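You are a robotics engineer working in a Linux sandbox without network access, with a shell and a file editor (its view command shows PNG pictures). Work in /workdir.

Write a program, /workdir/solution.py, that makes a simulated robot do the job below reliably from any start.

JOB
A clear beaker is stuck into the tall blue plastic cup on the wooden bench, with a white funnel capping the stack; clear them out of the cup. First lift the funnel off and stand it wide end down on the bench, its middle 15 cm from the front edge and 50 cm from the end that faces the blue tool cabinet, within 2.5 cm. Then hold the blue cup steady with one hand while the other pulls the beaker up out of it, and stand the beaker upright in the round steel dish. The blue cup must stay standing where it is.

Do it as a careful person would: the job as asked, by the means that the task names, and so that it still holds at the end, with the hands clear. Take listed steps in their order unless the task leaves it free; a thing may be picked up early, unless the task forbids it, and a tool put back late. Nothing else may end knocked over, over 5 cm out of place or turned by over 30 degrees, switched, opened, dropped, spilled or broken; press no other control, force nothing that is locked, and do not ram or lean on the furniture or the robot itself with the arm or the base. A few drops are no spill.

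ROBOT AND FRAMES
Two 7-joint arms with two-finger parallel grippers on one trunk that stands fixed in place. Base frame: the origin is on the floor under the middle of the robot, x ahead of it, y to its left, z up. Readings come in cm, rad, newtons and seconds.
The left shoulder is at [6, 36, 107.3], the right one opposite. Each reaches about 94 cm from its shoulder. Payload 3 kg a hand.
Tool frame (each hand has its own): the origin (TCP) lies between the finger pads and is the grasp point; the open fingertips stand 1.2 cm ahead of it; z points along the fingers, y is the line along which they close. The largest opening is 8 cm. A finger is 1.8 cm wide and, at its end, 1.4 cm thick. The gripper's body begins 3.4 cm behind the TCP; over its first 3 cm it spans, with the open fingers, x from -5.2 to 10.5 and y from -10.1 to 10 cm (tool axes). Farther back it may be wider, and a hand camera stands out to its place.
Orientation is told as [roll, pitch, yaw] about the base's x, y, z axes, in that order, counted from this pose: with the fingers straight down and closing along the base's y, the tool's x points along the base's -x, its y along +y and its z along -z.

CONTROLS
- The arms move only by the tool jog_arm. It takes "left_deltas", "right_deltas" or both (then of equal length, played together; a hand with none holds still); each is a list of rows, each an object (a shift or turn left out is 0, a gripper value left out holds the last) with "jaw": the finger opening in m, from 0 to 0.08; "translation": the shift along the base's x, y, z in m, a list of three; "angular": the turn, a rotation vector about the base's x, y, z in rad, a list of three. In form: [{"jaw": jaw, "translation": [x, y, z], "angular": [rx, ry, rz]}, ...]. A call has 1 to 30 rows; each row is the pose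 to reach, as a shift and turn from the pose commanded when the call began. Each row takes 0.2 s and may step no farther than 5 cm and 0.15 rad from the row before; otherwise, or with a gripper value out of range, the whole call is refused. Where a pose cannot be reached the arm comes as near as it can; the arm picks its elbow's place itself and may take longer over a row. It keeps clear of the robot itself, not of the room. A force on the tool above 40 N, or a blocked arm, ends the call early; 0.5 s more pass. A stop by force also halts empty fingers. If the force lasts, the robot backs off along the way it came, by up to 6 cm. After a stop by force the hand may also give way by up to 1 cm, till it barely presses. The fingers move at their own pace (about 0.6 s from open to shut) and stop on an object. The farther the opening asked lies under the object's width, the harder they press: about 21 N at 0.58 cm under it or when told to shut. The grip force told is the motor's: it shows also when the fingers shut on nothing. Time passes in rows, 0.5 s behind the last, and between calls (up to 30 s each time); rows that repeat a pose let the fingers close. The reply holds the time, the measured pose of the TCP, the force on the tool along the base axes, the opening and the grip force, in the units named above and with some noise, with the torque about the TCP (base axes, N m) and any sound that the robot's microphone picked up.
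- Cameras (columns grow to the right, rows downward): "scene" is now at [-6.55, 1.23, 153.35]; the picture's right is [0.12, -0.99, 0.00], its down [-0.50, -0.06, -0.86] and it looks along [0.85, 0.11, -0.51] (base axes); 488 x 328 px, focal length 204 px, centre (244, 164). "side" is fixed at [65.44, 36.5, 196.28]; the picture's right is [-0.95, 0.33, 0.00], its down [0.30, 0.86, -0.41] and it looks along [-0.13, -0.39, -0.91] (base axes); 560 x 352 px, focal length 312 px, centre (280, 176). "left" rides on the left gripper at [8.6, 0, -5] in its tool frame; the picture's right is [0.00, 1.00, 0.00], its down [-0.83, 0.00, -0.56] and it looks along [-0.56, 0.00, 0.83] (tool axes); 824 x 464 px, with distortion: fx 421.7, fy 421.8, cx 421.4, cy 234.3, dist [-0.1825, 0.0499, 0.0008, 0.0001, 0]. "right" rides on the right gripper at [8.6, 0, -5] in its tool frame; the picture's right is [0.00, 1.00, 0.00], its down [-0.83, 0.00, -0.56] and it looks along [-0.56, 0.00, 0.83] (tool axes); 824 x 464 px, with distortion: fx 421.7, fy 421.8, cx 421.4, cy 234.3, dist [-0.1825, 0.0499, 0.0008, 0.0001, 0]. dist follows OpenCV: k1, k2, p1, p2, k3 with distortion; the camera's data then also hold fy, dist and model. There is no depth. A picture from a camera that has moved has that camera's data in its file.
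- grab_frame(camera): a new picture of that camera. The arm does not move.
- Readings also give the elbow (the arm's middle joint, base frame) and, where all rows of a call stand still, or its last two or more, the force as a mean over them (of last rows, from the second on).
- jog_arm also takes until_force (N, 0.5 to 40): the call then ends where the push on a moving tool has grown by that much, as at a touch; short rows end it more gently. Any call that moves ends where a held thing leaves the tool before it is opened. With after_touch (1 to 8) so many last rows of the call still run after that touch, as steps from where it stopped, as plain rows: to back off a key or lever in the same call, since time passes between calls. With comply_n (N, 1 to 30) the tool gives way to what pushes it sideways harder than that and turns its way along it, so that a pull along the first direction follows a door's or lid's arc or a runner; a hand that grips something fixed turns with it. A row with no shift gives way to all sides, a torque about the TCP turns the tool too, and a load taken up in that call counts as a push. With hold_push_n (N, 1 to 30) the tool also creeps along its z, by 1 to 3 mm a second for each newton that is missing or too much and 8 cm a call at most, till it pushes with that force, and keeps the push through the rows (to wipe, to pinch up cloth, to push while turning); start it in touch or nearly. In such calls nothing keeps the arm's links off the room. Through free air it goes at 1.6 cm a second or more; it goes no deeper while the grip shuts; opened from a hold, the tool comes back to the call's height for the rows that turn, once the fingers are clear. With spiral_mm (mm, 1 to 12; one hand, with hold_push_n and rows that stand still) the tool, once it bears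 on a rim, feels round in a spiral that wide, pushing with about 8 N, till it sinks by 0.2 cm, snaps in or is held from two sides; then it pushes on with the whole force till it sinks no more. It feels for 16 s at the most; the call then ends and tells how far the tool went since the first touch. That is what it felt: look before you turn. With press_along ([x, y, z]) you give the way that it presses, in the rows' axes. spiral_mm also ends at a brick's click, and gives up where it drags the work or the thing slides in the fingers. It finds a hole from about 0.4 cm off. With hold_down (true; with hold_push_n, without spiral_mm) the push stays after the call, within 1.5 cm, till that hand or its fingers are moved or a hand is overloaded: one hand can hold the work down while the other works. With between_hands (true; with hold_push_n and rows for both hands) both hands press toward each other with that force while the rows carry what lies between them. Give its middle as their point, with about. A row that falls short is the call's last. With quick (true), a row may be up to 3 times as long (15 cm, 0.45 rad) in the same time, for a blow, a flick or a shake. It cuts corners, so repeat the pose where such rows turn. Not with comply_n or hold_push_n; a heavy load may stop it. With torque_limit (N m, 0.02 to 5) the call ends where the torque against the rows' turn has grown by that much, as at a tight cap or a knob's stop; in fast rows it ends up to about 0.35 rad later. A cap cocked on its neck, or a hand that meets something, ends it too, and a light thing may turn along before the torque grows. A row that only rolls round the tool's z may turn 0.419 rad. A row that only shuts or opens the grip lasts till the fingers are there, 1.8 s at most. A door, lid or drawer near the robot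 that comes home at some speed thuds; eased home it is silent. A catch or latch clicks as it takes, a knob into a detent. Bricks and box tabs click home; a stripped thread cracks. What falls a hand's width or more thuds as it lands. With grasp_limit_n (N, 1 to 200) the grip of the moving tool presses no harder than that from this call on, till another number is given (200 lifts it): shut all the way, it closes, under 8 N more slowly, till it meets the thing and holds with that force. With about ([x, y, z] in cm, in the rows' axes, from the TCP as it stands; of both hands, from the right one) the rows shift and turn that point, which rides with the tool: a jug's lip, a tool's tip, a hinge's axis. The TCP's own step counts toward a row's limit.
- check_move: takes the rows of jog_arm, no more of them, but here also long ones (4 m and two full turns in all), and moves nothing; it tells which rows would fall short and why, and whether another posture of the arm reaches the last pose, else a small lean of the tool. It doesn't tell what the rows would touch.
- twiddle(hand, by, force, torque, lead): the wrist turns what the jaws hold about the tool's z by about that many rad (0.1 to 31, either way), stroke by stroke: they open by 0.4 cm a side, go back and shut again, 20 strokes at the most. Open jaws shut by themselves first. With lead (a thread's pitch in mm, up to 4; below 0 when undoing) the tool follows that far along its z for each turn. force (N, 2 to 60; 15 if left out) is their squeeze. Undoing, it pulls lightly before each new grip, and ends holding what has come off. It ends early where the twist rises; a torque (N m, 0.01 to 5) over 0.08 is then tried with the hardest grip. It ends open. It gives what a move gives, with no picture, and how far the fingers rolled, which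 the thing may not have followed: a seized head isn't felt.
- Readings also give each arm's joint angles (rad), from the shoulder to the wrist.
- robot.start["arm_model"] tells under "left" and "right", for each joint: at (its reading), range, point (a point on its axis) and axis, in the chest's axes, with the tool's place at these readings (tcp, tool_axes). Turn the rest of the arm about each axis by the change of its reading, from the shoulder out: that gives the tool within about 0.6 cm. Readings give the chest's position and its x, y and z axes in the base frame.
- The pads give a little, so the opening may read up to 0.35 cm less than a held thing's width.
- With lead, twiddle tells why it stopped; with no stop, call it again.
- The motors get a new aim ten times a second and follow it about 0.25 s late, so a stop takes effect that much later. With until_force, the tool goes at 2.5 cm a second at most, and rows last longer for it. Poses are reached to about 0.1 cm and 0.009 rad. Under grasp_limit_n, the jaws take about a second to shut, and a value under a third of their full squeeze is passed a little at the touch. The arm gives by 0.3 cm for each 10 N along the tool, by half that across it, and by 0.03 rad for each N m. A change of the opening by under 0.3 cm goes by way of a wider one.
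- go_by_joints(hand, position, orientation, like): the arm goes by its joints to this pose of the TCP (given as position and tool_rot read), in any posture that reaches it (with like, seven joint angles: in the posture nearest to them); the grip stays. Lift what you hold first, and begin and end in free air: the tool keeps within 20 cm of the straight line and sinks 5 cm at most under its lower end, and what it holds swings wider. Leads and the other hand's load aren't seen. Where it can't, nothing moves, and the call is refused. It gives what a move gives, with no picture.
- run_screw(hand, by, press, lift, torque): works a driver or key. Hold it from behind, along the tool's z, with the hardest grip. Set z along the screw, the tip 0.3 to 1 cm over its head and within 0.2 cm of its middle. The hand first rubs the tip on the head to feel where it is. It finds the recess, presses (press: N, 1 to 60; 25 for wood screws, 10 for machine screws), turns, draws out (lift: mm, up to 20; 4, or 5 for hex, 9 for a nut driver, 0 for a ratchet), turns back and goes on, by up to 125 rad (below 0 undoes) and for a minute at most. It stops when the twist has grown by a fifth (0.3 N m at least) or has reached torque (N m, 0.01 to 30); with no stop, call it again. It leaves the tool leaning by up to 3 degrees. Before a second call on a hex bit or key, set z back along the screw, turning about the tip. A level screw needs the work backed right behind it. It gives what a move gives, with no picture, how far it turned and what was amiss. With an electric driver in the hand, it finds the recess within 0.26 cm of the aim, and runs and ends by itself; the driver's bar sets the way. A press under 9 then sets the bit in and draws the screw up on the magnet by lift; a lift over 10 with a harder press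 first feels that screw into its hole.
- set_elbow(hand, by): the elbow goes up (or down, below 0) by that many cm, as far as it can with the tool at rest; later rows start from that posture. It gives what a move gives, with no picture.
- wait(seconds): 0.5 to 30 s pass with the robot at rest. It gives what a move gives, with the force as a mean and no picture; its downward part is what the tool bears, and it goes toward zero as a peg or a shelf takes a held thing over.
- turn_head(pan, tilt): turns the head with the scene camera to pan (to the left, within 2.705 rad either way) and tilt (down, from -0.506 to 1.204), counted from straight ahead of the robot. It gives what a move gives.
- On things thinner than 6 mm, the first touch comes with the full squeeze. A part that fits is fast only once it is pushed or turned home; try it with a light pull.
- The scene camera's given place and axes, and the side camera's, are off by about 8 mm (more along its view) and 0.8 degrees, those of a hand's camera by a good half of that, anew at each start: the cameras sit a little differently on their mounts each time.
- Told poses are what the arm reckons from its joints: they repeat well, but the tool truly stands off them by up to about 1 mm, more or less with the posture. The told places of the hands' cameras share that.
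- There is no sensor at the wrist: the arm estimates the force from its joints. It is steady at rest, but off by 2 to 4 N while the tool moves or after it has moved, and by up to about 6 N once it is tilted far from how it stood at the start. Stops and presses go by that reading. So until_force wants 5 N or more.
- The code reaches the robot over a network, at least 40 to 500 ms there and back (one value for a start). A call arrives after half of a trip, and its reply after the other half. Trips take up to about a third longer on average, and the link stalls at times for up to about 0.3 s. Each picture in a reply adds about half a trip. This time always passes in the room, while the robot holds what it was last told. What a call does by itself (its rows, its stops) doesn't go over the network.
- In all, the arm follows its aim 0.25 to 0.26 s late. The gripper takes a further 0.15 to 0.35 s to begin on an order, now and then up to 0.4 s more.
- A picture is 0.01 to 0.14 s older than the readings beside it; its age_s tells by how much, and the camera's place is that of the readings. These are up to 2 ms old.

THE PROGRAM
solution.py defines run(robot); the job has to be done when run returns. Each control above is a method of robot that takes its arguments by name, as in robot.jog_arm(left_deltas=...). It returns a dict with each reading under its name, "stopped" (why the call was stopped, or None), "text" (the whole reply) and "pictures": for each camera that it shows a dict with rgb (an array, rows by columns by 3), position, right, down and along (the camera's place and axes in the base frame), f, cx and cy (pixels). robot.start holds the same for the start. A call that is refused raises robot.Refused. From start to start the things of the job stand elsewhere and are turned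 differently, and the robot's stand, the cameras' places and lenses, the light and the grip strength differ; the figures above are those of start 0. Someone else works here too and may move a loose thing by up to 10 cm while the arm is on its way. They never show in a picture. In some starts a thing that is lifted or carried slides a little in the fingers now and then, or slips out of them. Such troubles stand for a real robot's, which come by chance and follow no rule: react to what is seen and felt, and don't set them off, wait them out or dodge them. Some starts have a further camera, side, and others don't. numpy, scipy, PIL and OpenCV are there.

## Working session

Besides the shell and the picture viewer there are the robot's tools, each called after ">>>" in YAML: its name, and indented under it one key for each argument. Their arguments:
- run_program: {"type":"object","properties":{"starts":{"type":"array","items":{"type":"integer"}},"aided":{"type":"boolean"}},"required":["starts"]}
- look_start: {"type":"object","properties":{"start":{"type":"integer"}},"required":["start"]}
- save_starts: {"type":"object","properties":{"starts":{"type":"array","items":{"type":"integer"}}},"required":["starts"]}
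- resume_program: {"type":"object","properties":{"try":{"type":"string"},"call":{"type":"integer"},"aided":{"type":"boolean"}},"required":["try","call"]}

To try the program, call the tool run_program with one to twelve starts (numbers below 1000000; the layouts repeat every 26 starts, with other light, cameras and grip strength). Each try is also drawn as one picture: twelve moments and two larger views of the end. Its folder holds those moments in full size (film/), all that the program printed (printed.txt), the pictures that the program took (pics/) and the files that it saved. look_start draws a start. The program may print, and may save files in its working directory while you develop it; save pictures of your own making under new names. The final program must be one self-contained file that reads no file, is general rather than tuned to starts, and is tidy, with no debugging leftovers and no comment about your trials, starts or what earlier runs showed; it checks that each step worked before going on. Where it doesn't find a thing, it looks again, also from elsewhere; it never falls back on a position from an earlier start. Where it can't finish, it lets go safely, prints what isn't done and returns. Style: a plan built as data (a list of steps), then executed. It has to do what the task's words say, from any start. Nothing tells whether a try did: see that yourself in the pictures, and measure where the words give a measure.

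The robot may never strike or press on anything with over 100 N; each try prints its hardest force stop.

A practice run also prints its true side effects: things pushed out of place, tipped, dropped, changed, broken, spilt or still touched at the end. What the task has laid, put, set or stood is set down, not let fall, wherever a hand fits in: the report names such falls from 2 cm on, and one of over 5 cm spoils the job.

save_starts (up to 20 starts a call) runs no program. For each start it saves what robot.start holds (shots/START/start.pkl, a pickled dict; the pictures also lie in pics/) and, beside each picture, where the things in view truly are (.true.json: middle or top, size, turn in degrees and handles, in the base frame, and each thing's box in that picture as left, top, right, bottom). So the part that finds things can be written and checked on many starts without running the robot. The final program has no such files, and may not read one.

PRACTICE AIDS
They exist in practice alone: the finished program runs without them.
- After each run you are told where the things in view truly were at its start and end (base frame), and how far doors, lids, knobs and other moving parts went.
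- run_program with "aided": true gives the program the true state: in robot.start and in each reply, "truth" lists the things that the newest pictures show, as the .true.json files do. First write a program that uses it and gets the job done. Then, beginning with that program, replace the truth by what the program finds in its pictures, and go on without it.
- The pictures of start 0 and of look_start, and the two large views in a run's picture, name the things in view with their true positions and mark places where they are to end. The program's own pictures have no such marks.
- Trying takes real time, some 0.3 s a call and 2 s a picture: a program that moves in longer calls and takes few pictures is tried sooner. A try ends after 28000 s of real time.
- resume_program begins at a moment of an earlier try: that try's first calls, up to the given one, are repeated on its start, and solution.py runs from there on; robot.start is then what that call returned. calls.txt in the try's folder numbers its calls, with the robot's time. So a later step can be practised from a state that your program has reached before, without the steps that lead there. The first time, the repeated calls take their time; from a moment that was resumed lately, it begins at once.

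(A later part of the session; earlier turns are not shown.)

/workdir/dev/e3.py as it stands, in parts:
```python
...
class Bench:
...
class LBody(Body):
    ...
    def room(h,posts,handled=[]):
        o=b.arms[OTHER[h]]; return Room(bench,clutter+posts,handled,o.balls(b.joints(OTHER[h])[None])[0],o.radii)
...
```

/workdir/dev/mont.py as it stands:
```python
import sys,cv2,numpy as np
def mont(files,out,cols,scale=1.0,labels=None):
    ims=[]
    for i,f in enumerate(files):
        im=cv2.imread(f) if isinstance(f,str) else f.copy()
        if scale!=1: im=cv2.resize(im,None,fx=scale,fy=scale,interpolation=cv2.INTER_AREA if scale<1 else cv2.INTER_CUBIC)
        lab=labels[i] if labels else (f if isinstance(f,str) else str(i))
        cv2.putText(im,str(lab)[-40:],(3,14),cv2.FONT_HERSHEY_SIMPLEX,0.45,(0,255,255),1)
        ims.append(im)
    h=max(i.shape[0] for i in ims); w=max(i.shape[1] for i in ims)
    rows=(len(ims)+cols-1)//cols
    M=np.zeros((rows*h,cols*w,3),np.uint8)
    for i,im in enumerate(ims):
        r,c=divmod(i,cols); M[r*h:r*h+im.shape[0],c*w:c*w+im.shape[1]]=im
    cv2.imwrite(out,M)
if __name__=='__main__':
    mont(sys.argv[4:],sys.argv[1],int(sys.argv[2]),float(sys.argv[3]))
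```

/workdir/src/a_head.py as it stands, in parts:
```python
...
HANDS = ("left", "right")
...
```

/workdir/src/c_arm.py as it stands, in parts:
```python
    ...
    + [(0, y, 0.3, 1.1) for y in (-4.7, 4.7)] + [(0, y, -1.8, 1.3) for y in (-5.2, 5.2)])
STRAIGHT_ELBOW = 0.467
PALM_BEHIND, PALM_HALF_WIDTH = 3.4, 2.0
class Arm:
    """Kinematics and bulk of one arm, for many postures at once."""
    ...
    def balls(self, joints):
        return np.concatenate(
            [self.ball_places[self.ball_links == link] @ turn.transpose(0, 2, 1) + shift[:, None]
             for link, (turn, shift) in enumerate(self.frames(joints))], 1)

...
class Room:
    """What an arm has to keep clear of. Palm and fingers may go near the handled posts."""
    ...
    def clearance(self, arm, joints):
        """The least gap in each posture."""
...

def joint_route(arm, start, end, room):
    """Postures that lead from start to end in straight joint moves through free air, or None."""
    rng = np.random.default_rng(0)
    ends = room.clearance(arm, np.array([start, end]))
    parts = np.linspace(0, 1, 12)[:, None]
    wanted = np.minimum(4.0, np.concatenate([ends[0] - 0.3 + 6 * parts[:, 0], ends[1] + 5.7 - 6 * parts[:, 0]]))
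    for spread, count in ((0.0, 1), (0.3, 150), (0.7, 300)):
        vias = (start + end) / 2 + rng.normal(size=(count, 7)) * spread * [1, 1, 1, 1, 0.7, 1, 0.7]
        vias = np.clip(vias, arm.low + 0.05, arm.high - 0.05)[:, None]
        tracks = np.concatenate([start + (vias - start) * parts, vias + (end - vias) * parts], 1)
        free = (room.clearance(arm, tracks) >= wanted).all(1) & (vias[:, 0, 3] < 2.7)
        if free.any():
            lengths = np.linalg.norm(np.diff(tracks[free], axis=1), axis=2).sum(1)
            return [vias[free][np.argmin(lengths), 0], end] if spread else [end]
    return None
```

View /workdir/dev/m1.png

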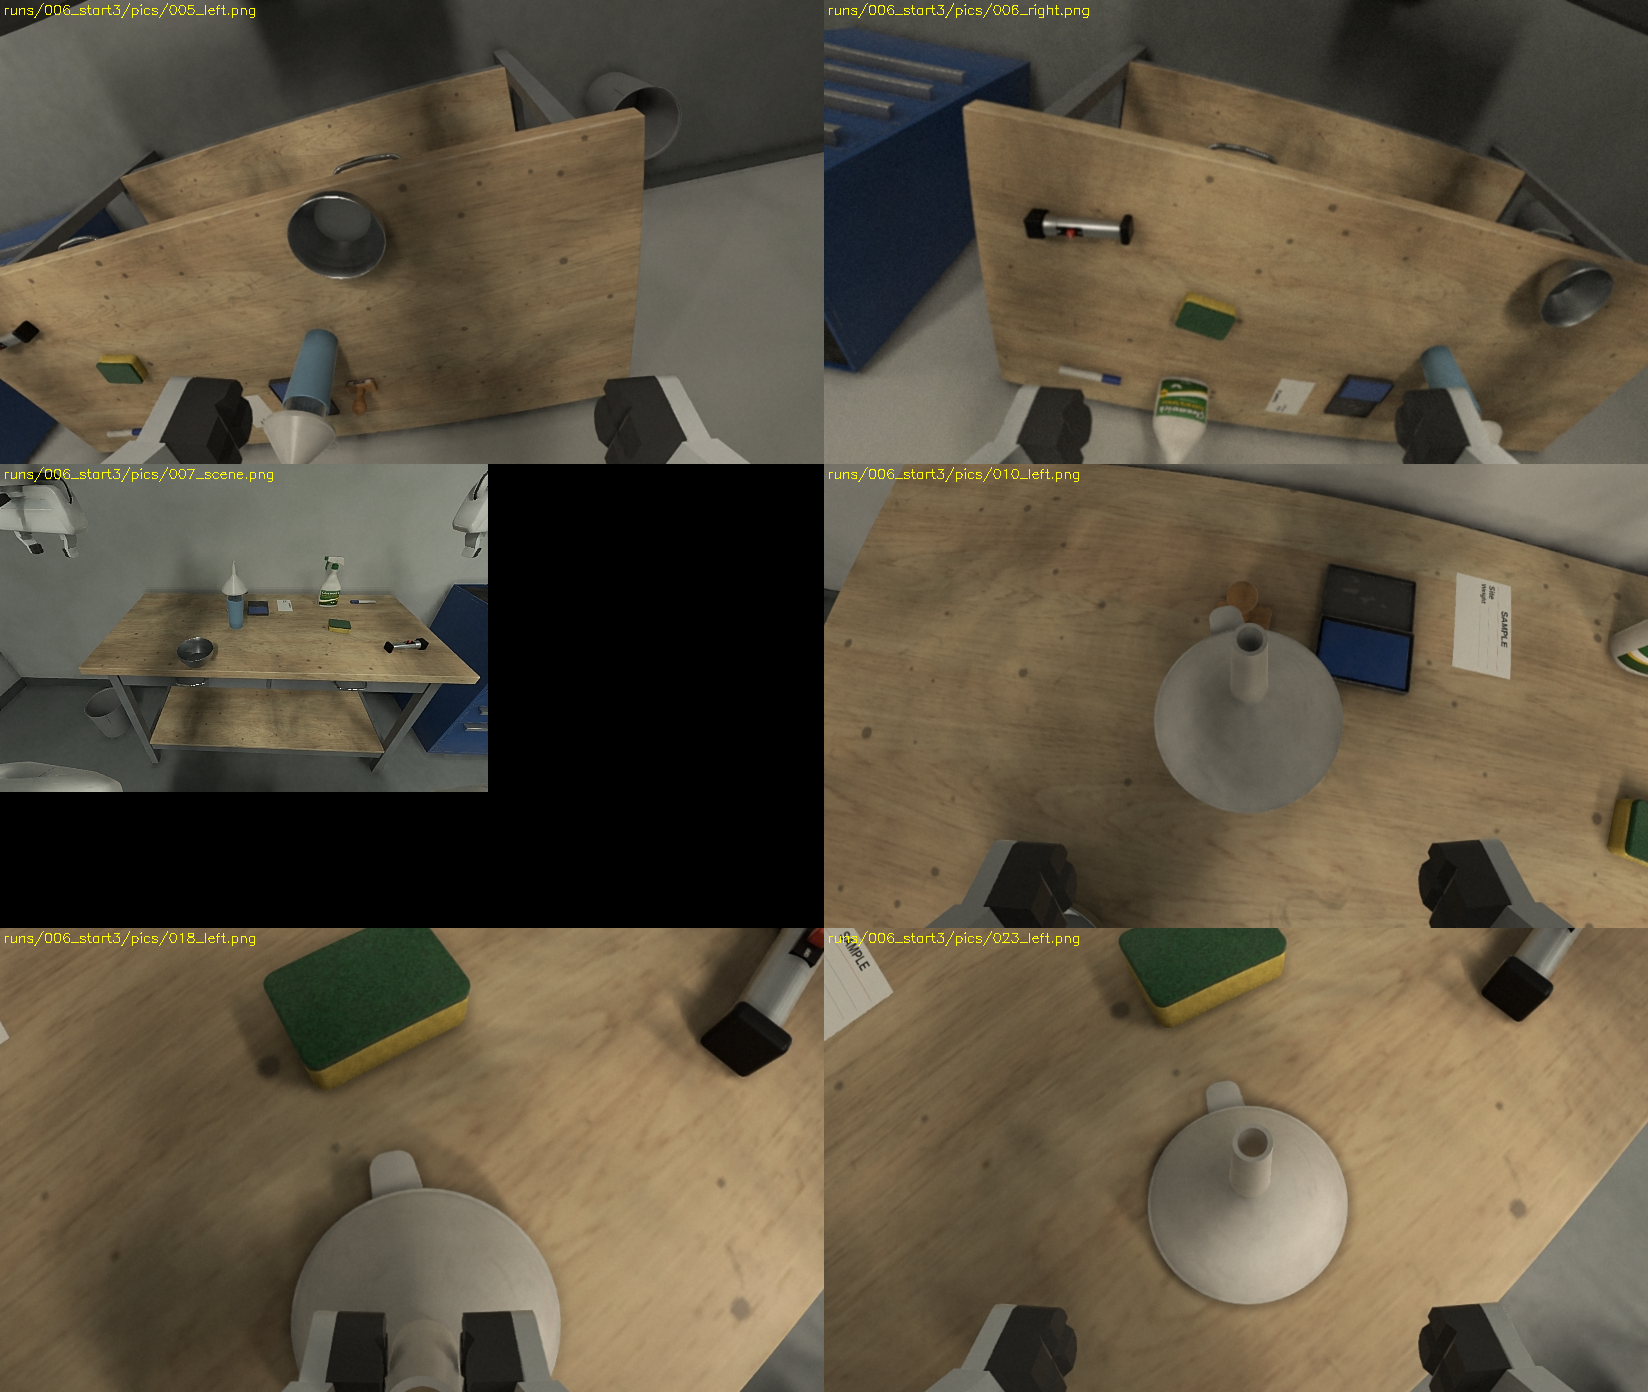

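View /workdir/dev/m2.png

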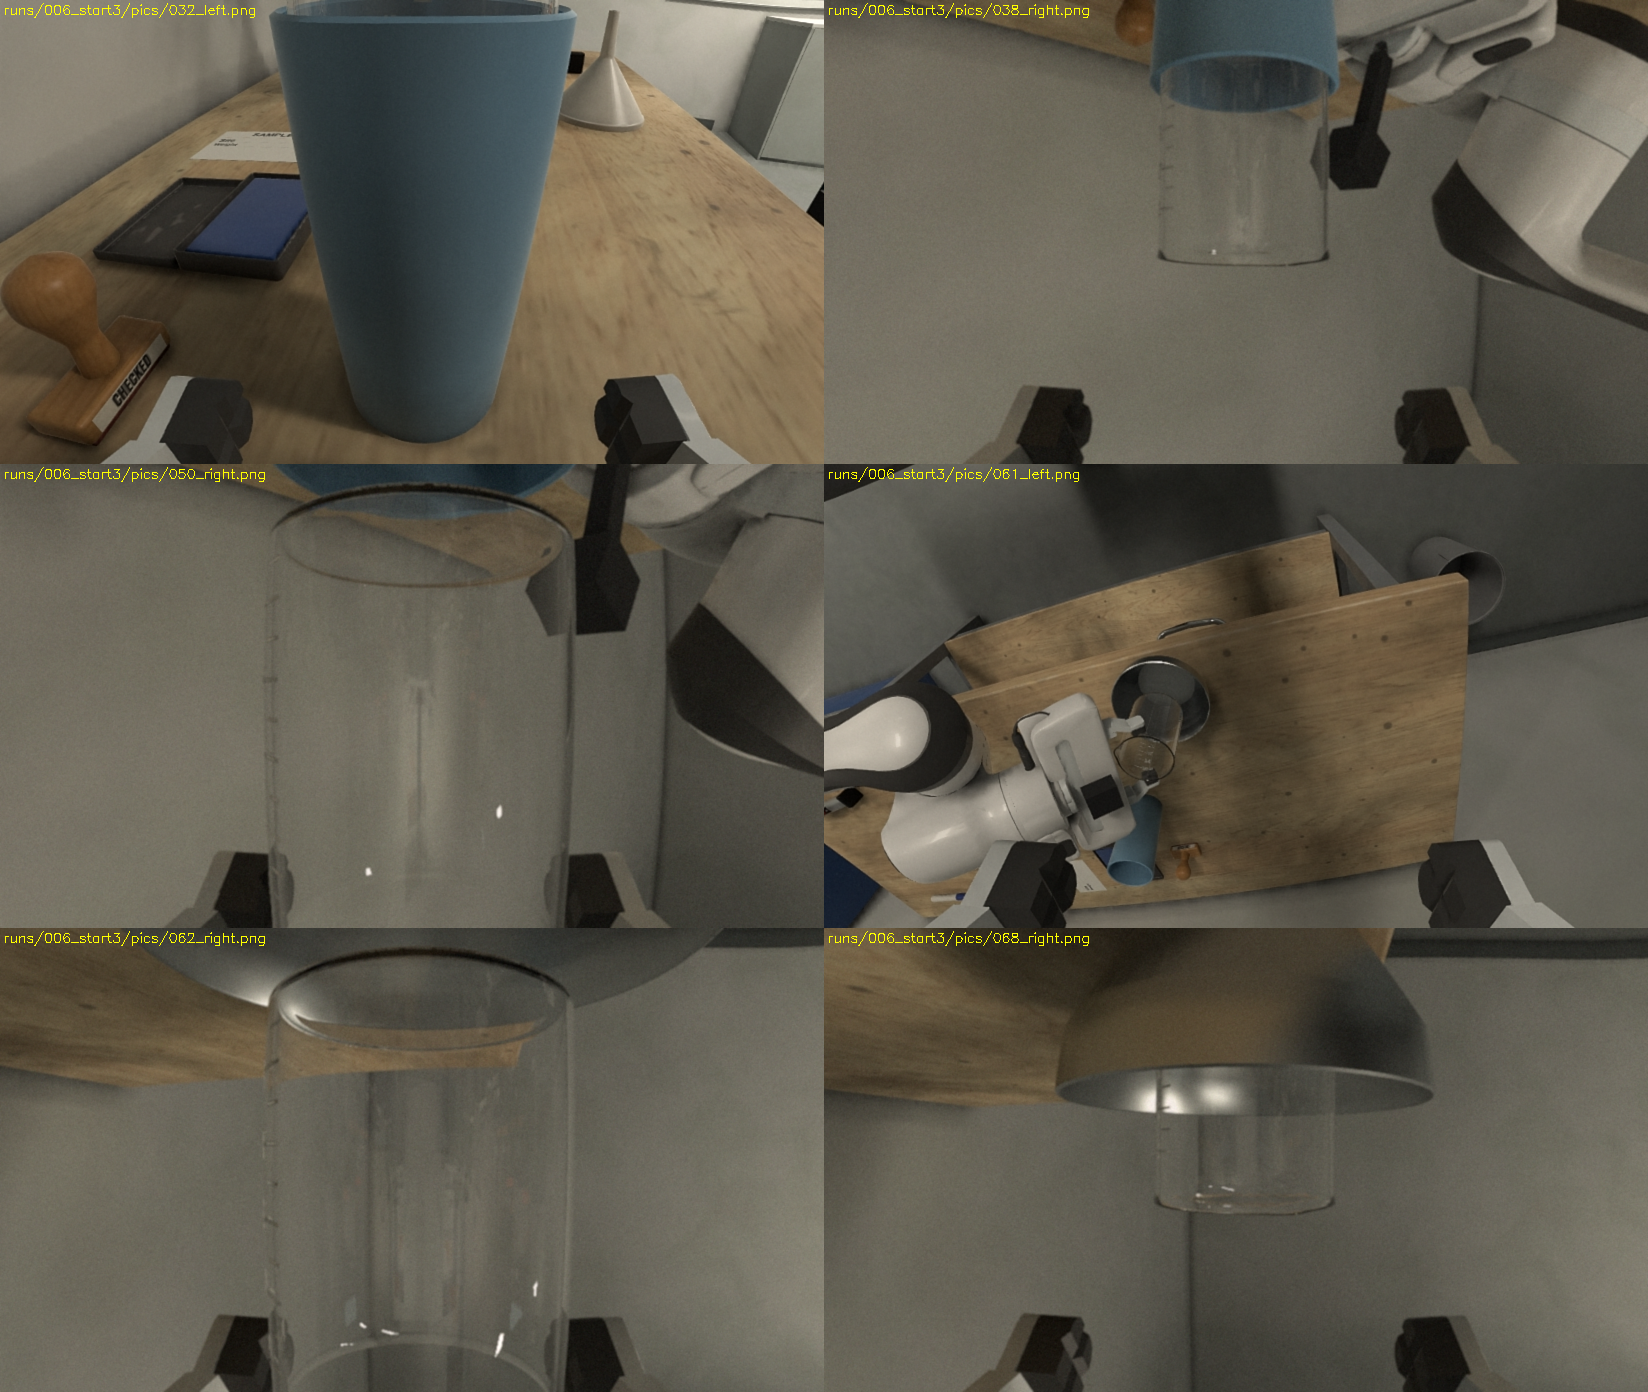

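```bash
cd /workdir; python - <<'E'
import pickle,json,glob,numpy as np
from scipy.spatial.transform import Rotation as Ro
np.set_printoptions(precision=2,suppress=True,linewidth=200)
for d in sorted(glob.glob('runs/00[56]_start*')):
    try: L=pickle.load(open(d+'/log.pkl','rb'))
    except Exception as e: print(d,e); continue
    out={}
    first={}
    for tag,c,a,r in L:
        for t in r.get('truth',[]):
            if 'centre' in t: first.setdefault(t['name'],[]).append(t['centre'])
        if 'left_position' not in r: continue
        for n,tags in(('funnel',('funnel lift','funnel away','funnel down')),('lab beaker',('pull','cup back','beaker away','beaker over','beaker low'))):
            if tag in tags:
                for t in r.get('truth',[]):
                    if t['name']==n:
                        h=min(('left','right'),key=lambda h:np.linalg.norm(np.array(r[h+'_position'])-t['centre'])+(r[h+'_gripper_width']>7.9)*100 + (0 if n=='funnel' else 20*(r[h+'_position'][2]<t['centre'][2])))
                        R=Ro.from_euler('xyz',r[h+'_tool_rot']).as_matrix()@np.diag([-1,1,-1.])
                        out.setdefault(n,[]).append(np.r_[R.T@(np.array(t['centre'])-r[h+'_position']),t['tilt']])
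    print(d,{n:np.ptp(np.array(v),axis=0) for n,v in out.items()},{n:np.ptp(np.array(v),axis=0) for n,v in first.items() if n not in('funnel','lab beaker')})
print(json.load(open(glob.glob('shots/9/pics/*scene*.true.json')[0]))['things'])
E
cat runs/006_start9/calls.txt | head -5; cat runs/006_start9/printed.txt
```

```text
runs/005_start21 {'funnel': array([0.02, 0.11, 0.08, 0.  ]), 'lab beaker': array([0.11, 0.11, 0.14, 0.  ])} {'water cup': array([0.1, 0.1, 0.3]), 'steel dish': array([0., 0., 0.]), 'ink pad': array([0., 0., 0.]), 'sample card': array([0., 0., 0.]), 'spray bottle trigger': array([0., 0., 0.]), 'sponge': array([0., 0., 0.]), 'right side bench drawer': array([0., 0., 0.]), 'torch switch': array([0., 0., 0.]), 'torch': array([0., 0., 0.]), 'spray bottle': array([0., 0., 0.]), 'left side bench drawer': array([0., 0., 0.]), 'rubber stamp': array([0., 0., 0.]), 'marker pen': array([0., 0., 0.])}
runs/005_start23 {'funnel': array([0.07, 0.08, 0.04, 0.  ]), 'lab beaker': array([0.09, 0.11, 0.14, 1.  ])} {'water cup': array([0. , 0.1, 0.3]), 'steel dish': array([0., 0., 0.]), 'sponge': array([0., 0., 0.]), 'spray bottle trigger': array([0., 0., 0.]), 'torch switch': array([0., 0., 0.]), 'torch': array([0., 0., 0.]), 'right side bench drawer': array([0., 0., 0.]), 'spray bottle': array([0., 0., 0.]), 'sample card': array([0., 0., 0.]), 'ink pad': array([0., 0., 0.]), 'left side bench drawer': array([0., 0., 0.]), 'rubber stamp': array([0., 0., 0.])}
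runs/005_start6 {'funnel': array([0.07, 0.08, 0.03, 0.  ]), 'lab beaker': array([0.08, 0.07, 0.09, 0.  ])} {'water cup': array([0. , 0.1, 0.3]), 'steel dish': array([0., 0., 0.]), 'spray bottle trigger': array([0., 0., 0.]), 'sponge': array([0., 0., 0.]), 'spray bottle': array([0., 0., 0.]), 'sample card': array([0., 0., 0.]), 'ink pad': array([0., 0., 0.]), 'right side bench drawer': array([0., 0., 0.]), 'torch switch': array([0., 0., 0.]), 'torch': array([0., 0., 0.]), 'rubber stamp': array([0., 0., 0.]), 'marker cap': array([0., 0., 0.]), 'marker pen': array([0., 0., 0.]), 'left side bench drawer': array([0., 0., 0.])}
runs/005_start7 {'funnel': array([0.04, 0.06, 0.05, 0.  ]), 'lab beaker': array([0.07, 0.09, 0.08, 0.  ])} {'water cup': array([0. , 0. , 0.3]), 'steel dish': array([0., 0., 0.]), 'left side bench drawer': array([0., 0., 0.]), 'sponge': array([0., 0., 0.]), 'right side bench drawer': array([0., 0., 0.]), 'torch switch': array([0., 0., 0.]), 'torch': array([0., 0., 0.]), 'spray bottle': array([0., 0., 0.]), 'spray bottle trigger': array([0., 0., 0.]), 'sample card': array([0., 0., 0.]), 'ink pad': array([0., 0., 0.]), 'rubber stamp': array([0., 0., 0.])}
runs/006_start1 {'funnel': array([0.11, 0.04, 0.02, 0.  ]), 'lab beaker': array([0.65, 0.1 , 0.17, 2.  ])} {'water cup': array([0. , 0.1, 0.3]), 'steel dish': array([0., 0., 0.]), 'sponge': array([0., 0., 0.]), 'right side bench drawer': array([0., 0., 0.]), 'torch switch': array([0., 0., 0.]), 'torch': array([0., 0., 0.]), 'spray bottle': array([0., 0., 0.]), 'spray bottle trigger': array([0., 0., 0.]), 'sample card': array([0., 0., 0.]), 'ink pad': array([0., 0., 0.]), 'left side bench drawer': array([0., 0., 0.]), 'rubber stamp': array([0., 0., 0.])}
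runs/006_start10 {'funnel': array([0.13, 0.07, 0.03, 1.  ]), 'lab beaker': array([0.12, 0.09, 0.06, 1.  ])} {'water cup': array([0.1, 0.1, 0.3]), 'steel dish': array([0., 0., 0.]), 'sample card': array([0., 0., 0.]), 'spray bottle trigger': array([0., 0., 0.]), 'sponge': array([0., 0., 0.]), 'right side bench drawer': array([0., 0., 0.]), 'torch switch': array([0., 0., 0.]), 'torch': array([0., 0., 0.]), 'spray bottle': array([0., 0., 0.]), 'left side bench drawer': array([0., 0., 0.]), 'ink pad': array([0., 0., 0.]), 'rubber stamp': array([0., 0., 0.])}
runs/006_start2 {'funnel': array([0.06, 0.08, 0.08, 0.  ]), 'lab beaker': array([0.07, 0.09, 0.11, 0.  ])} {'water cup': array([0.1, 0. , 0.5]), 'steel dish': array([0., 0., 0.]), 'ink pad': array([0., 0., 0.]), 'sample card': array([0., 0., 0.]), 'rubber stamp': array([0., 0., 0.]), 'spray bottle trigger': array([0., 0., 0.]), 'sponge': array([0., 0., 0.]), 'right side bench drawer': array([0., 0., 0.]), 'torch switch': array([0., 0., 0.]), 'torch': array([0., 0., 0.]), 'spray bottle': array([0., 0., 0.]), 'left side bench drawer': array([0., 0., 0.])}
runs/006_start3 {'funnel': array([0.04, 0.1 , 0.04, 1.  ]), 'lab beaker': array([0.11, 0.09, 0.08, 1.  ])} {'water cup': array([0.1, 0. , 0.5]), 'steel dish': array([0., 0., 0.]), 'rubber stamp': array([0., 0., 0.]), 'ink pad': array([0., 0., 0.]), 'sample card': array([0., 0., 0.]), 'spray bottle trigger': array([0., 0., 0.]), 'sponge': array([0., 0., 0.]), 'right side bench drawer': array([0., 0., 0.]), 'torch switch': array([0., 0., 0.]), 'torch': array([0., 0., 0.]), 'spray bottle': array([0., 0., 0.]), 'left side bench drawer': array([0., 0., 0.])}
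runs/006_start4 {'funnel': array([0.07, 0.14, 0.05, 0.  ]), 'lab beaker': array([0.1 , 0.07, 0.08, 0.  ])} {'water cup': array([0.1, 0. , 0.3]), 'steel dish': array([0., 0., 0.]), 'spray bottle trigger': array([0., 0., 0.]), 'sponge': array([0., 0., 0.]), 'sample card': array([0., 0., 0.]), 'right side bench drawer': array([0., 0., 0.]), 'torch': array([0., 0., 0.]), 'spray bottle': array([0., 0., 0.]), 'left side bench drawer': array([0., 0., 0.]), 'ink pad': array([0., 0., 0.])}
runs/006_start5 {'funnel': array([0.02, 0.02, 0.07, 1.  ]), 'lab beaker': array([0.11, 0.09, 0.1 , 1.  ])} {'water cup': array([0.1, 0. , 0.4]), 'steel dish': array([0., 0., 0.]), 'rubber stamp': array([0., 0., 0.]), 'ink pad': array([0., 0., 0.]), 'sample card': array([0., 0., 0.]), 'spray bottle trigger': array([0., 0., 0.]), 'sponge': array([0., 0., 0.]), 'spray bottle': array([0., 0., 0.]), 'right side bench drawer': array([0., 0., 0.]), 'torch switch': array([0., 0., 0.]), 'torch': array([0., 0., 0.]), 'left side bench drawer': array([0., 0., 0.])}
runs/006_start8 {'funnel': array([0.05, 0.06, 0.03, 0.  ]), 'lab beaker': array([0.08, 0.08, 0.07, 0.  ])} {'water cup': array([0. , 0. , 0.3]), 'steel dish': array([0., 0., 0.]), 'spray bottle trigger': array([0., 0., 0.]), 'sample card': array([0., 0., 0.]), 'sponge': array([0., 0., 0.]), 'right side bench drawer': array([0., 0., 0.]), 'torch': array([0., 0., 0.]), 'spray bottle': array([0., 0., 0.]), 'left side bench drawer': array([0., 0., 0.]), 'ink pad': array([0., 0., 0.]), 'rubber stamp': array([0., 0., 0.])}
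runs/006_start9 {'funnel': array([0.05, 0.02, 0.05, 0.  ]), 'lab beaker': array([0.1 , 0.04, 0.11, 0.  ])} {'water cup': array([0. , 0.1, 0.3]), 'steel dish': array([0., 0., 0.]), 'spray bottle trigger': array([0., 0., 0.]), 'sponge': array([0., 0., 0.]), 'sample card': array([0., 0., 0.]), 'spray bottle': array([0., 0., 0.]), 'right side bench drawer': array([0., 0., 0.]), 'torch switch': array([0., 0., 0.]), 'torch': array([0., 0., 0.]), 'ink pad': array([0., 0., 0.]), 'left side bench drawer': array([0., 0., 0.])}
[{'name': 'funnel', 'centre': [72.4, -11.7, 115.2], 'size': [13.5, 11.5, 12.5], 'yaw': -90.0, 'tilt': 2, 'foot_top_z': [108.8, 121.6], 'box': [318, 89, 355, 130]}, {'name': 'side bench top', 'top': [81.5, 0.0, 90.0], 'size': [148.8, 63.8], 'yaw': -90.0}, {'name': 'water cup', 'centre': [72.4, -10.7, 97.5], 'size': [7.8, 7.6, 15.0], 'yaw': -90.0, 'tilt': 0, 'foot_top_z': [90.0, 105.0], 'box': [314, 127, 342, 166]}, {'name': 'lab beaker', 'centre': [72.4, -10.6, 107.3], 'size': [7.5, 7.1, 9.5], 'yaw': -90.0, 'tilt': 0, 'foot_top_z': [102.5, 112.0], 'box': [322, 126, 341, 136]}, {'name': 'steel dish', 'centre': [84.4, 50.8, 93.0], 'size': [14.0, 13.6, 6.0], 'yaw': -141.0, 'tilt': 0, 'foot_top_z': [90.0, 96.0], 'box': [187, 111, 215, 132]}]
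1 2.8 s jog_arm
2 5.7 s jog_arm
3 7.0 s turn_head
4 7.1 s grab_frame
5 7.3 s grab_frame
```

```bash
cd /workdir; python - <<'E'
import pickle,json,glob,numpy as np
from scipy.spatial.transform import Rotation as Ro
np.set_printoptions(precision=2,suppress=True,linewidth=200)
L=pickle.load(open('runs/006_start1/log.pkl','rb'))
for tag,c,a,r in L:
    if 'left_position' in r and tag in('beaker in','pull','cup open','cup back','transit','beaker away','beaker over','beaker low','beaker touch'):
        for t in r.get('truth',[]):
            if t['name']=='lab beaker':
                h='left'; R=Ro.from_euler('xyz',r[h+'_tool_rot']).as_matrix()@np.diag([-1,1,-1.])
                print(r['time_s'],tag,R.T@(np.array(t['centre'])-r[h+'_position']),t['tilt'],r[h+'_gripper_width'],r[h+'_grasp_force'],r[h+'_contact_force'])
for d in sorted(glob.glob('runs/00[56]_start*')):
    L=pickle.load(open(d+'/log.pkl','rb')); seen={}
    for tag,c,a,r in L:
        for t in r.get('truth',[]):
            seen.setdefault(t['name'],t.get('centre',t.get('top')))
    b=np.array(seen['side bench top'])-[81.5,0,0]
    print(d,{k:(np.array(v)-b)[:2].round(1).tolist() for k,v in seen.items() if k in('ink pad','sponge','torch','rubber stamp','sample card','spray bottle')})
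E
python dev/mont.py dev/m1.png 2 1.5 runs/006_start9/pics/000_scene.png runs/006_start9/pics/007_scene.png
```

```text
12.9 transit [-24.5  -26.23  32.67] 0 8.0 0.0 [0.8, 0.2, 0.3]
35.2 transit [-24.48 -26.2   32.67] 0 8.0 0.0 [1.1, 0.1, 0.9]
41.1 transit [-24.49 -26.22  32.67] 0 8.0 0.1 [0.2, 0.0, 1.4]
52.7 transit [-2.38  0.09 11.81] 0 8.0 0.2 [0.7, -0.7, -0.3]
57.6 beaker in [-2.4  0.1  2.8] 0 8.0 0.1 [1.1, 0.0, 0.7]
59.4 beaker in [-2.41  0.11  2.8 ] 0 7.04 35.8 [1.0, -0.1, 0.4]
60.2 pull [-2.47  0.09  2.85] 0 7.04 36.0 [1.3, -0.4, -3.9]
61.1 pull [-2.42  0.1   2.8 ] 0 7.04 36.1 [1.4, 0.2, -6.9]
61.9 pull [-2.47  0.11  2.81] 0 7.04 36.0 [1.8, 0.2, -9.5]
62.8 pull [-2.48  0.11  2.74] 0 7.04 35.9 [2.4, -0.5, -2.1]
63.6 pull [-2.52  0.12  2.8 ] 0 7.04 35.8 [2.9, -0.9, -2.2]
64.5 pull [-2.44  0.11  2.83] 0 7.04 36.0 [3.1, -0.9, -2.2]
66.9 pull [-2.41  0.16  2.82] 0 7.04 35.6 [3.7, -0.9, -1.9]
68.2 cup open [-2.49  0.16  2.86] 0 7.04 35.8 [3.6, -0.9, -2.2]
70.5 cup back [-2.49  0.15  2.86] 0 7.04 35.7 [3.2, -0.7, -2.4]
71.9 cup back [-2.49  0.17  2.85] 0 7.04 36.0 [3.1, -1.0, -2.4]
75.2 transit [-2.5   0.15  2.85] 0 7.04 36.2 [1.7, -0.9, -0.5]
77.3 beaker away [-2.44  0.19  2.81] 0 7.04 36.3 [2.0, -0.3, -2.6]
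79.7 beaker over [-3.07  0.19  2.91] 2 7.04 36.0 [1.8, 0.0, -1.5]
82.0 beaker low [-3.03  0.13  2.86] 2 7.04 36.4 [1.3, -1.1, -1.3]
83.8 beaker touch [-2.97  0.15  2.94] 2 7.04 35.8 [2.1, -0.5, 0.3]
85.1 beaker touch [-3.19  0.15  2.98] 0 8.0 0.1 [2.2, -0.2, -0.3]
90.1 transit [-30.89  -7.93  44.95] 0 8.0 0.1 [0.3, 0.1, 1.9]
runs/005_start21 {'ink pad': [96.0, 31.7], 'sample card': [100.0, -10.0], 'sponge': [78.0, -33.0], 'torch': [64.0, -55.9], 'spray bottle': [101.0, -33.0], 'rubber stamp': [94.0, 45.7]}
runs/005_start23 {'sponge': [78.0, -33.0], 'torch': [64.0, -55.9], 'spray bottle': [101.0, -33.0], 'sample card': [100.0, -10.0], 'ink pad': [102.9, 16.0], 'rubber stamp': [100.9, 30.0]}
runs/005_start6 {'sponge': [78.0, -33.0], 'spray bottle': [101.0, -33.0], 'sample card': [100.0, -10.0], 'ink pad': [96.0, 7.3], 'torch': [64.0, -55.9], 'rubber stamp': [94.0, 21.3]}
runs/005_start7 {'sponge': [78.0, -33.0], 'torch': [64.0, -55.9], 'spray bottle': [101.0, -33.0], 'sample card': [100.0, -10.0], 'ink pad': [96.0, 30.1], 'rubber stamp': [94.0, 44.1]}
runs/006_start1 {'sponge': [78.0, -33.0], 'torch': [64.0, -55.9], 'spray bottle': [101.0, -33.0], 'sample card': [100.0, -10.0], 'ink pad': [92.6, 16.0], 'rubber stamp': [90.6, 30.0]}
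runs/006_start10 {'sample card': [100.0, -10.0], 'sponge': [78.0, -33.0], 'torch': [64.0, -55.9], 'spray bottle': [101.0, -33.0], 'ink pad': [96.0, 30.5], 'rubber stamp': [94.0, 44.5]}
runs/006_start2 {'ink pad': [96.0, 28.9], 'sample card': [100.0, -10.0], 'rubber stamp': [94.0, 42.9], 'sponge': [78.0, -33.0], 'torch': [63.9, -55.9], 'spray bottle': [101.0, -33.0]}
runs/006_start3 {'rubber stamp': [94.0, 18.7], 'ink pad': [96.0, 4.7], 'sample card': [100.0, -10.0], 'sponge': [78.0, -33.0], 'torch': [63.9, -55.9], 'spray bottle': [101.0, -33.0]}
runs/006_start4 {'sponge': [78.0, -33.0], 'sample card': [100.0, -10.0], 'torch': [63.9, -55.9], 'spray bottle': [101.0, -33.0], 'ink pad': [99.9, 16.0]}
runs/006_start5 {'rubber stamp': [94.0, 17.3], 'ink pad': [96.0, 3.3], 'sample card': [100.0, -10.0], 'sponge': [78.0, -33.0], 'spray bottle': [101.0, -33.0], 'torch': [64.0, -55.9]}
runs/006_start8 {'sample card': [100.0, -10.0], 'sponge': [78.0, -33.0], 'torch': [64.0, -55.9], 'spray bottle': [101.0, -33.0], 'ink pad': [96.0, 32.3], 'rubber stamp': [94.0, 46.3]}
runs/006_start9 {'sponge': [78.0, -33.0], 'sample card': [100.0, -10.0], 'spray bottle': [101.0, -33.0], 'torch': [64.0, -55.9], 'ink pad': [103.4, 16.0]}
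```

View /workdir/dev/m1.png

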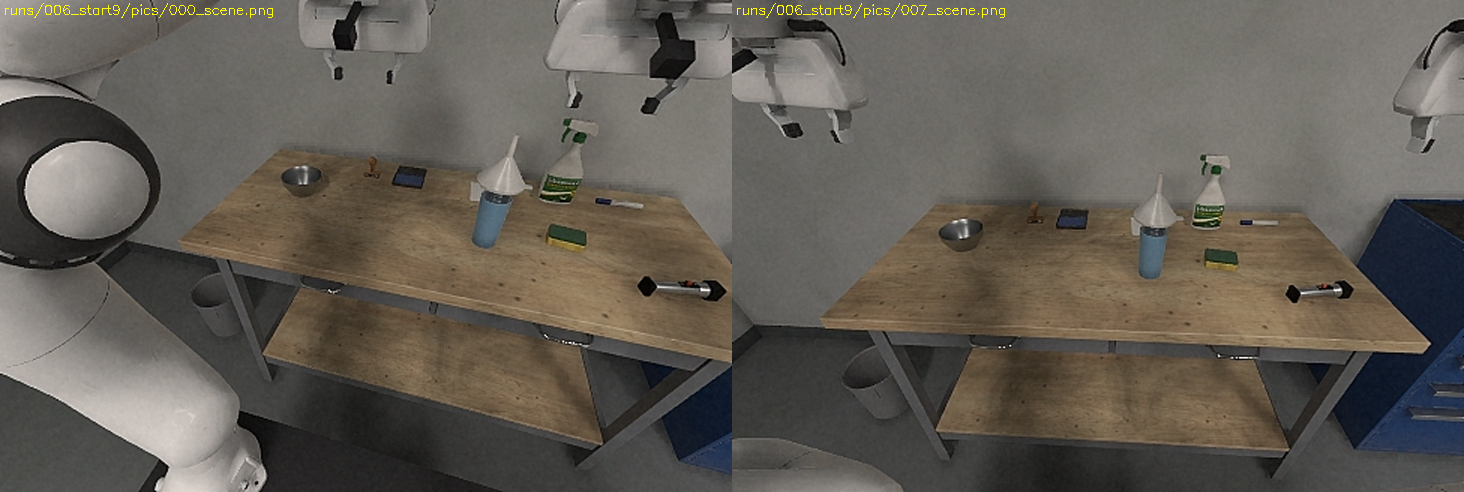

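```bash
cd /workdir; cat > dev/t7.py <<'E'
import sys,pickle,time
exec(open('src/a_head.py').read()+open('src/c_arm.py').read()+open('src/d_body.py').read()+open('dev/e3.py').read())
for n in(4,9):
    L=pickle.load(open(f'runs/006_start{n}/log.pkl','rb')); S=pickle.load(open(f'shots/{n}/start.pkl','rb'))
    arms={h:Arm(h,S) for h in HANDS}; th={}
    for tag,c,a,rep in L:
        for t in rep.get('truth',[]): th[t['name']]=t
    last=[rep for *_,rep in L if 'left_position' in rep][-1]; W=np.array(L[1][3]['right_joint angles'])
    q=np.array(last['right_joint angles']); ql=np.array(last['left_joint angles'])
    bx,by=th['side bench top']['top'][:2]; c=th['water cup']['centre']; f=th['funnel']['centre']
    print(n,last['right_position'],last['left_position'],c,f,q,W)
    arm=arms['right']; B=arm.balls(q[None])[0]; O=arms['left'].balls(ql[None])[0]
    D=np.linalg.norm(B[:,None]-O,axis=2)-arm.radii[:,None]-arms['left'].radii; print('other',D.min(),np.unravel_index(D.argmin(),D.shape))
    tr=q+(W-q)*np.linspace(0,1,12)[:,None]
    for name,rm in dict(other=Room(Bench(0-1e3*0+bx-33),[],[],O,arms['left'].radii),stack=Room(Bench(bx-33),[(c[0],c[1],3.8,90,112)]),fun=Room(Bench(bx-33),[(f[0],f[1],5,90,102.6)])).items(): print(name,rm.clearance(arm,tr))
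E
python dev/t7.py
```

```text
4 [57.78, -9.91, 102.98] [66.45, -13.64, 115.92] [66.6, -14.2, 97.5] [62.6, -30.7, 96.2] [ 1.24  0.22 -0.48  2.31 -1.79  1.28 -0.59] [ 0.02 -0.53 -0.12  1.72 -0.07  1.95 -0.35]
other 4.829137796669749 (np.int64(17), np.int64(25))
other [ 4.13  0.12 -1.76 -2.04 -0.22  1.8   8.01 13.86 18.79 19.88 19.01 17.86]
stack [ 5.69 -0.61 -0.49  1.77  7.71 13.55 18.36 20.66 20.43 19.88 19.01 17.86]
fun [ 7.51  7.6   6.59  8.51 11.33 14.68 18.47 20.66 20.43 19.88 19.01 17.86]
9 [65.27, -4.38, 102.92] [72.28, -10.18, 115.92] [72.4, -10.7, 97.5] [63.4, -26.1, 96.2] [ 1.35  0.66 -0.67  1.8  -1.32  1.26 -0.83] [ 0.14 -0.54 -0.19  1.71 -0.1   1.97 -0.3 ]
other 5.212533714443552 (np.int64(17), np.int64(17))
other [ 4.51 -1.24 -0.72 -4.56 -3.4   1.21  8.43 14.04 20.72 20.98 20.37 19.42]
stack [ 5.46 -1.   -2.2  -0.07  5.96 12.46 18.23 21.12 21.23 20.98 20.37 19.42]
fun [ 7.28  7.37  5.11  6.74  9.61 12.81 16.84 21.12 21.23 20.98 20.37 19.42]
```

```bash
cd /workdir; python - <<'E'
s=open('src/c_arm.py').read()
i=s.index('def joint_route')
s=s[:i]+'''def joint_route(arm, start, end, room, rng):
    """Postures that lead from start to end in straight joint moves through free air, or None."""
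    ends = np.array([start, end])
    end_gaps = room.clearance(arm, ends)

    def free(froms, tos, margin):
        tracks = np.linspace(froms, tos, int(np.abs(tos - froms).max() / 0.1) + 4, axis=1)
        away = np.linalg.norm(tracks[:, :, None] - ends, axis=-1)
        wanted = np.minimum(margin, (end_gaps - 0.3 + 4 * away).min(-1))
        return (room.clearance(arm, tracks) >= wanted).all(1)

    for margin in (4.0, 2.5):
        trees = [[start]], [[end]]
        for _ in range(8):
            pairs = list(itertools.product(*trees))
            pairs = [pairs[index] for index in rng.permutation(len(pairs))[:40]]
            tips = np.array([(out[-1], back[-1]) for out, back in pairs])
            routes = [np.array(out + back[::-1])
                      for out, back in itertools.compress(pairs, free(tips[:, 0], tips[:, 1], margin))]
            if routes:
                route, kept = min(routes, key=lambda r: np.linalg.norm(np.diff(r, axis=0), axis=1).sum()), []
                while len(route) > 1:
                    seen = free(np.tile(route[0], (len(route) - 1, 1)), route[1:], margin)
                    route = route[1 + np.flatnonzero(seen).max(initial=0):]
                    kept.append(route[0])
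                return kept
            for tree in trees:
                paths = [tree[index] for index in rng.integers(len(tree), size=120)]
                froms = np.array([path[-1] for path in paths])
                tos = np.clip(froms + 0.3 * rng.normal(size=froms.shape), arm.low + 0.1, arm.high - 0.1)
                worth = np.minimum(room.clearance(arm, tos), 12) - 3 * np.linalg.norm(tos - ends.mean(0), axis=1)
                good = np.flatnonzero(free(froms, tos, margin) & (tos[:, 3] < FOLDED_ELBOW))
                tree[:] = [paths[i] + [tos[i]] for i in good[np.argsort(-worth[good])[:12]]] + tree[:3]
    return None
'''
s=s.replace("STRAIGHT_ELBOW = 0.467","STRAIGHT_ELBOW, FOLDED_ELBOW = 0.467, 2.7")
open('src/c_arm.py','w').write(s)
s=open('dev/t7.py').read()
s+='''    rm=Room(Bench(bx-33),[(c[0],c[1],3.8,90,112),(f[0],f[1],5,90,102.6)],[],O,arms['left'].radii)
    for seed in range(6):
        t=time.time(); R=joint_route(arm,q,W,rm,np.random.default_rng(seed)); print(seed,R and len(R),R and np.linalg.norm(np.diff([q]+R,axis=0),axis=1).sum(),np.linalg.norm(q-W),time.time()-t)
'''
open('dev/t7.py','w').write(s)
E
python dev/t7.py; python - <<'E'
import pickle
S=pickle.load(open('/workdir/shots/3/start.pkl','rb')); print(S['arm_model']['left']['range'])
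E
```

```text
4 [57.78, -9.91, 102.98] [66.45, -13.64, 115.92] [66.6, -14.2, 97.5] [62.6, -30.7, 96.2] [ 1.24  0.22 -0.48  2.31 -1.79  1.28 -0.59] [ 0.02 -0.53 -0.12  1.72 -0.07  1.95 -0.35]
other 4.829137796669749 (np.int64(17), np.int64(25))
other [ 4.13  0.12 -1.76 -2.04 -0.22  1.8   8.01 13.86 18.79 19.88 19.01 17.86]
stack [ 5.69 -0.61 -0.49  1.77  7.71 13.55 18.36 20.66 20.43 19.88 19.01 17.86]
fun [ 7.51  7.6   6.59  8.51 11.33 14.68 18.47 20.66 20.43 19.88 19.01 17.86]
0 3 3.816258019881124 2.4549494903154323 0.17339658737182617
1 3 3.223039525622475 2.4549494903154323 0.35999393463134766
2 2 3.4841408314640763 2.4549494903154323 0.49657130241394043
3 3 3.7023491362731615 2.4549494903154323 0.3349299430847168
4 3 3.321384164345374 2.4549494903154323 0.17720675468444824
5 3 3.5931501420337613 2.4549494903154323 0.3266141414642334
9 [65.27, -4.38, 102.92] [72.28, -10.18, 115.92] [72.4, -10.7, 97.5] [63.4, -26.1, 96.2] [ 1.35  0.66 -0.67  1.8  -1.32  1.26 -0.83] [ 0.14 -0.54 -0.19  1.71 -0.1   1.97 -0.3 ]
other 5.212533714443552 (np.int64(17), np.int64(17))
other [ 4.51 -1.24 -0.72 -4.56 -3.4   1.21  8.43 14.04 20.72 20.98 20.37 19.42]
stack [ 5.46 -1.   -2.2  -0.07  5.96 12.46 18.23 21.12 21.23 20.98 20.37 19.42]
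fun [ 7.28  7.37  5.11  6.74  9.61 12.81 16.84 21.12 21.23 20.98 20.37 19.42]
0 4 4.079782045294261 2.3216136629508366 0.29344630241394043
1 3 4.178802848838662 2.3216136629508366 0.5902607440948486
2 4 4.270784058002187 2.3216136629508366 0.34821271896362305
3 2 3.560530594598032 2.3216136629508366 0.3327925205230713
4 3 3.291966418995752 2.3216136629508366 0.3189268112182617
5 3 3.312689700313997 2.3216136629508366 0.1714034080505371
[[-2.86234, 2.86234], [-1.72788, 1.72788], [-2.86234, 2.86234], [0.10472, 3.03687], [-2.86234, 2.86234], [-0.57596, 3.12414], [-3.64774, 2.07694]]
```

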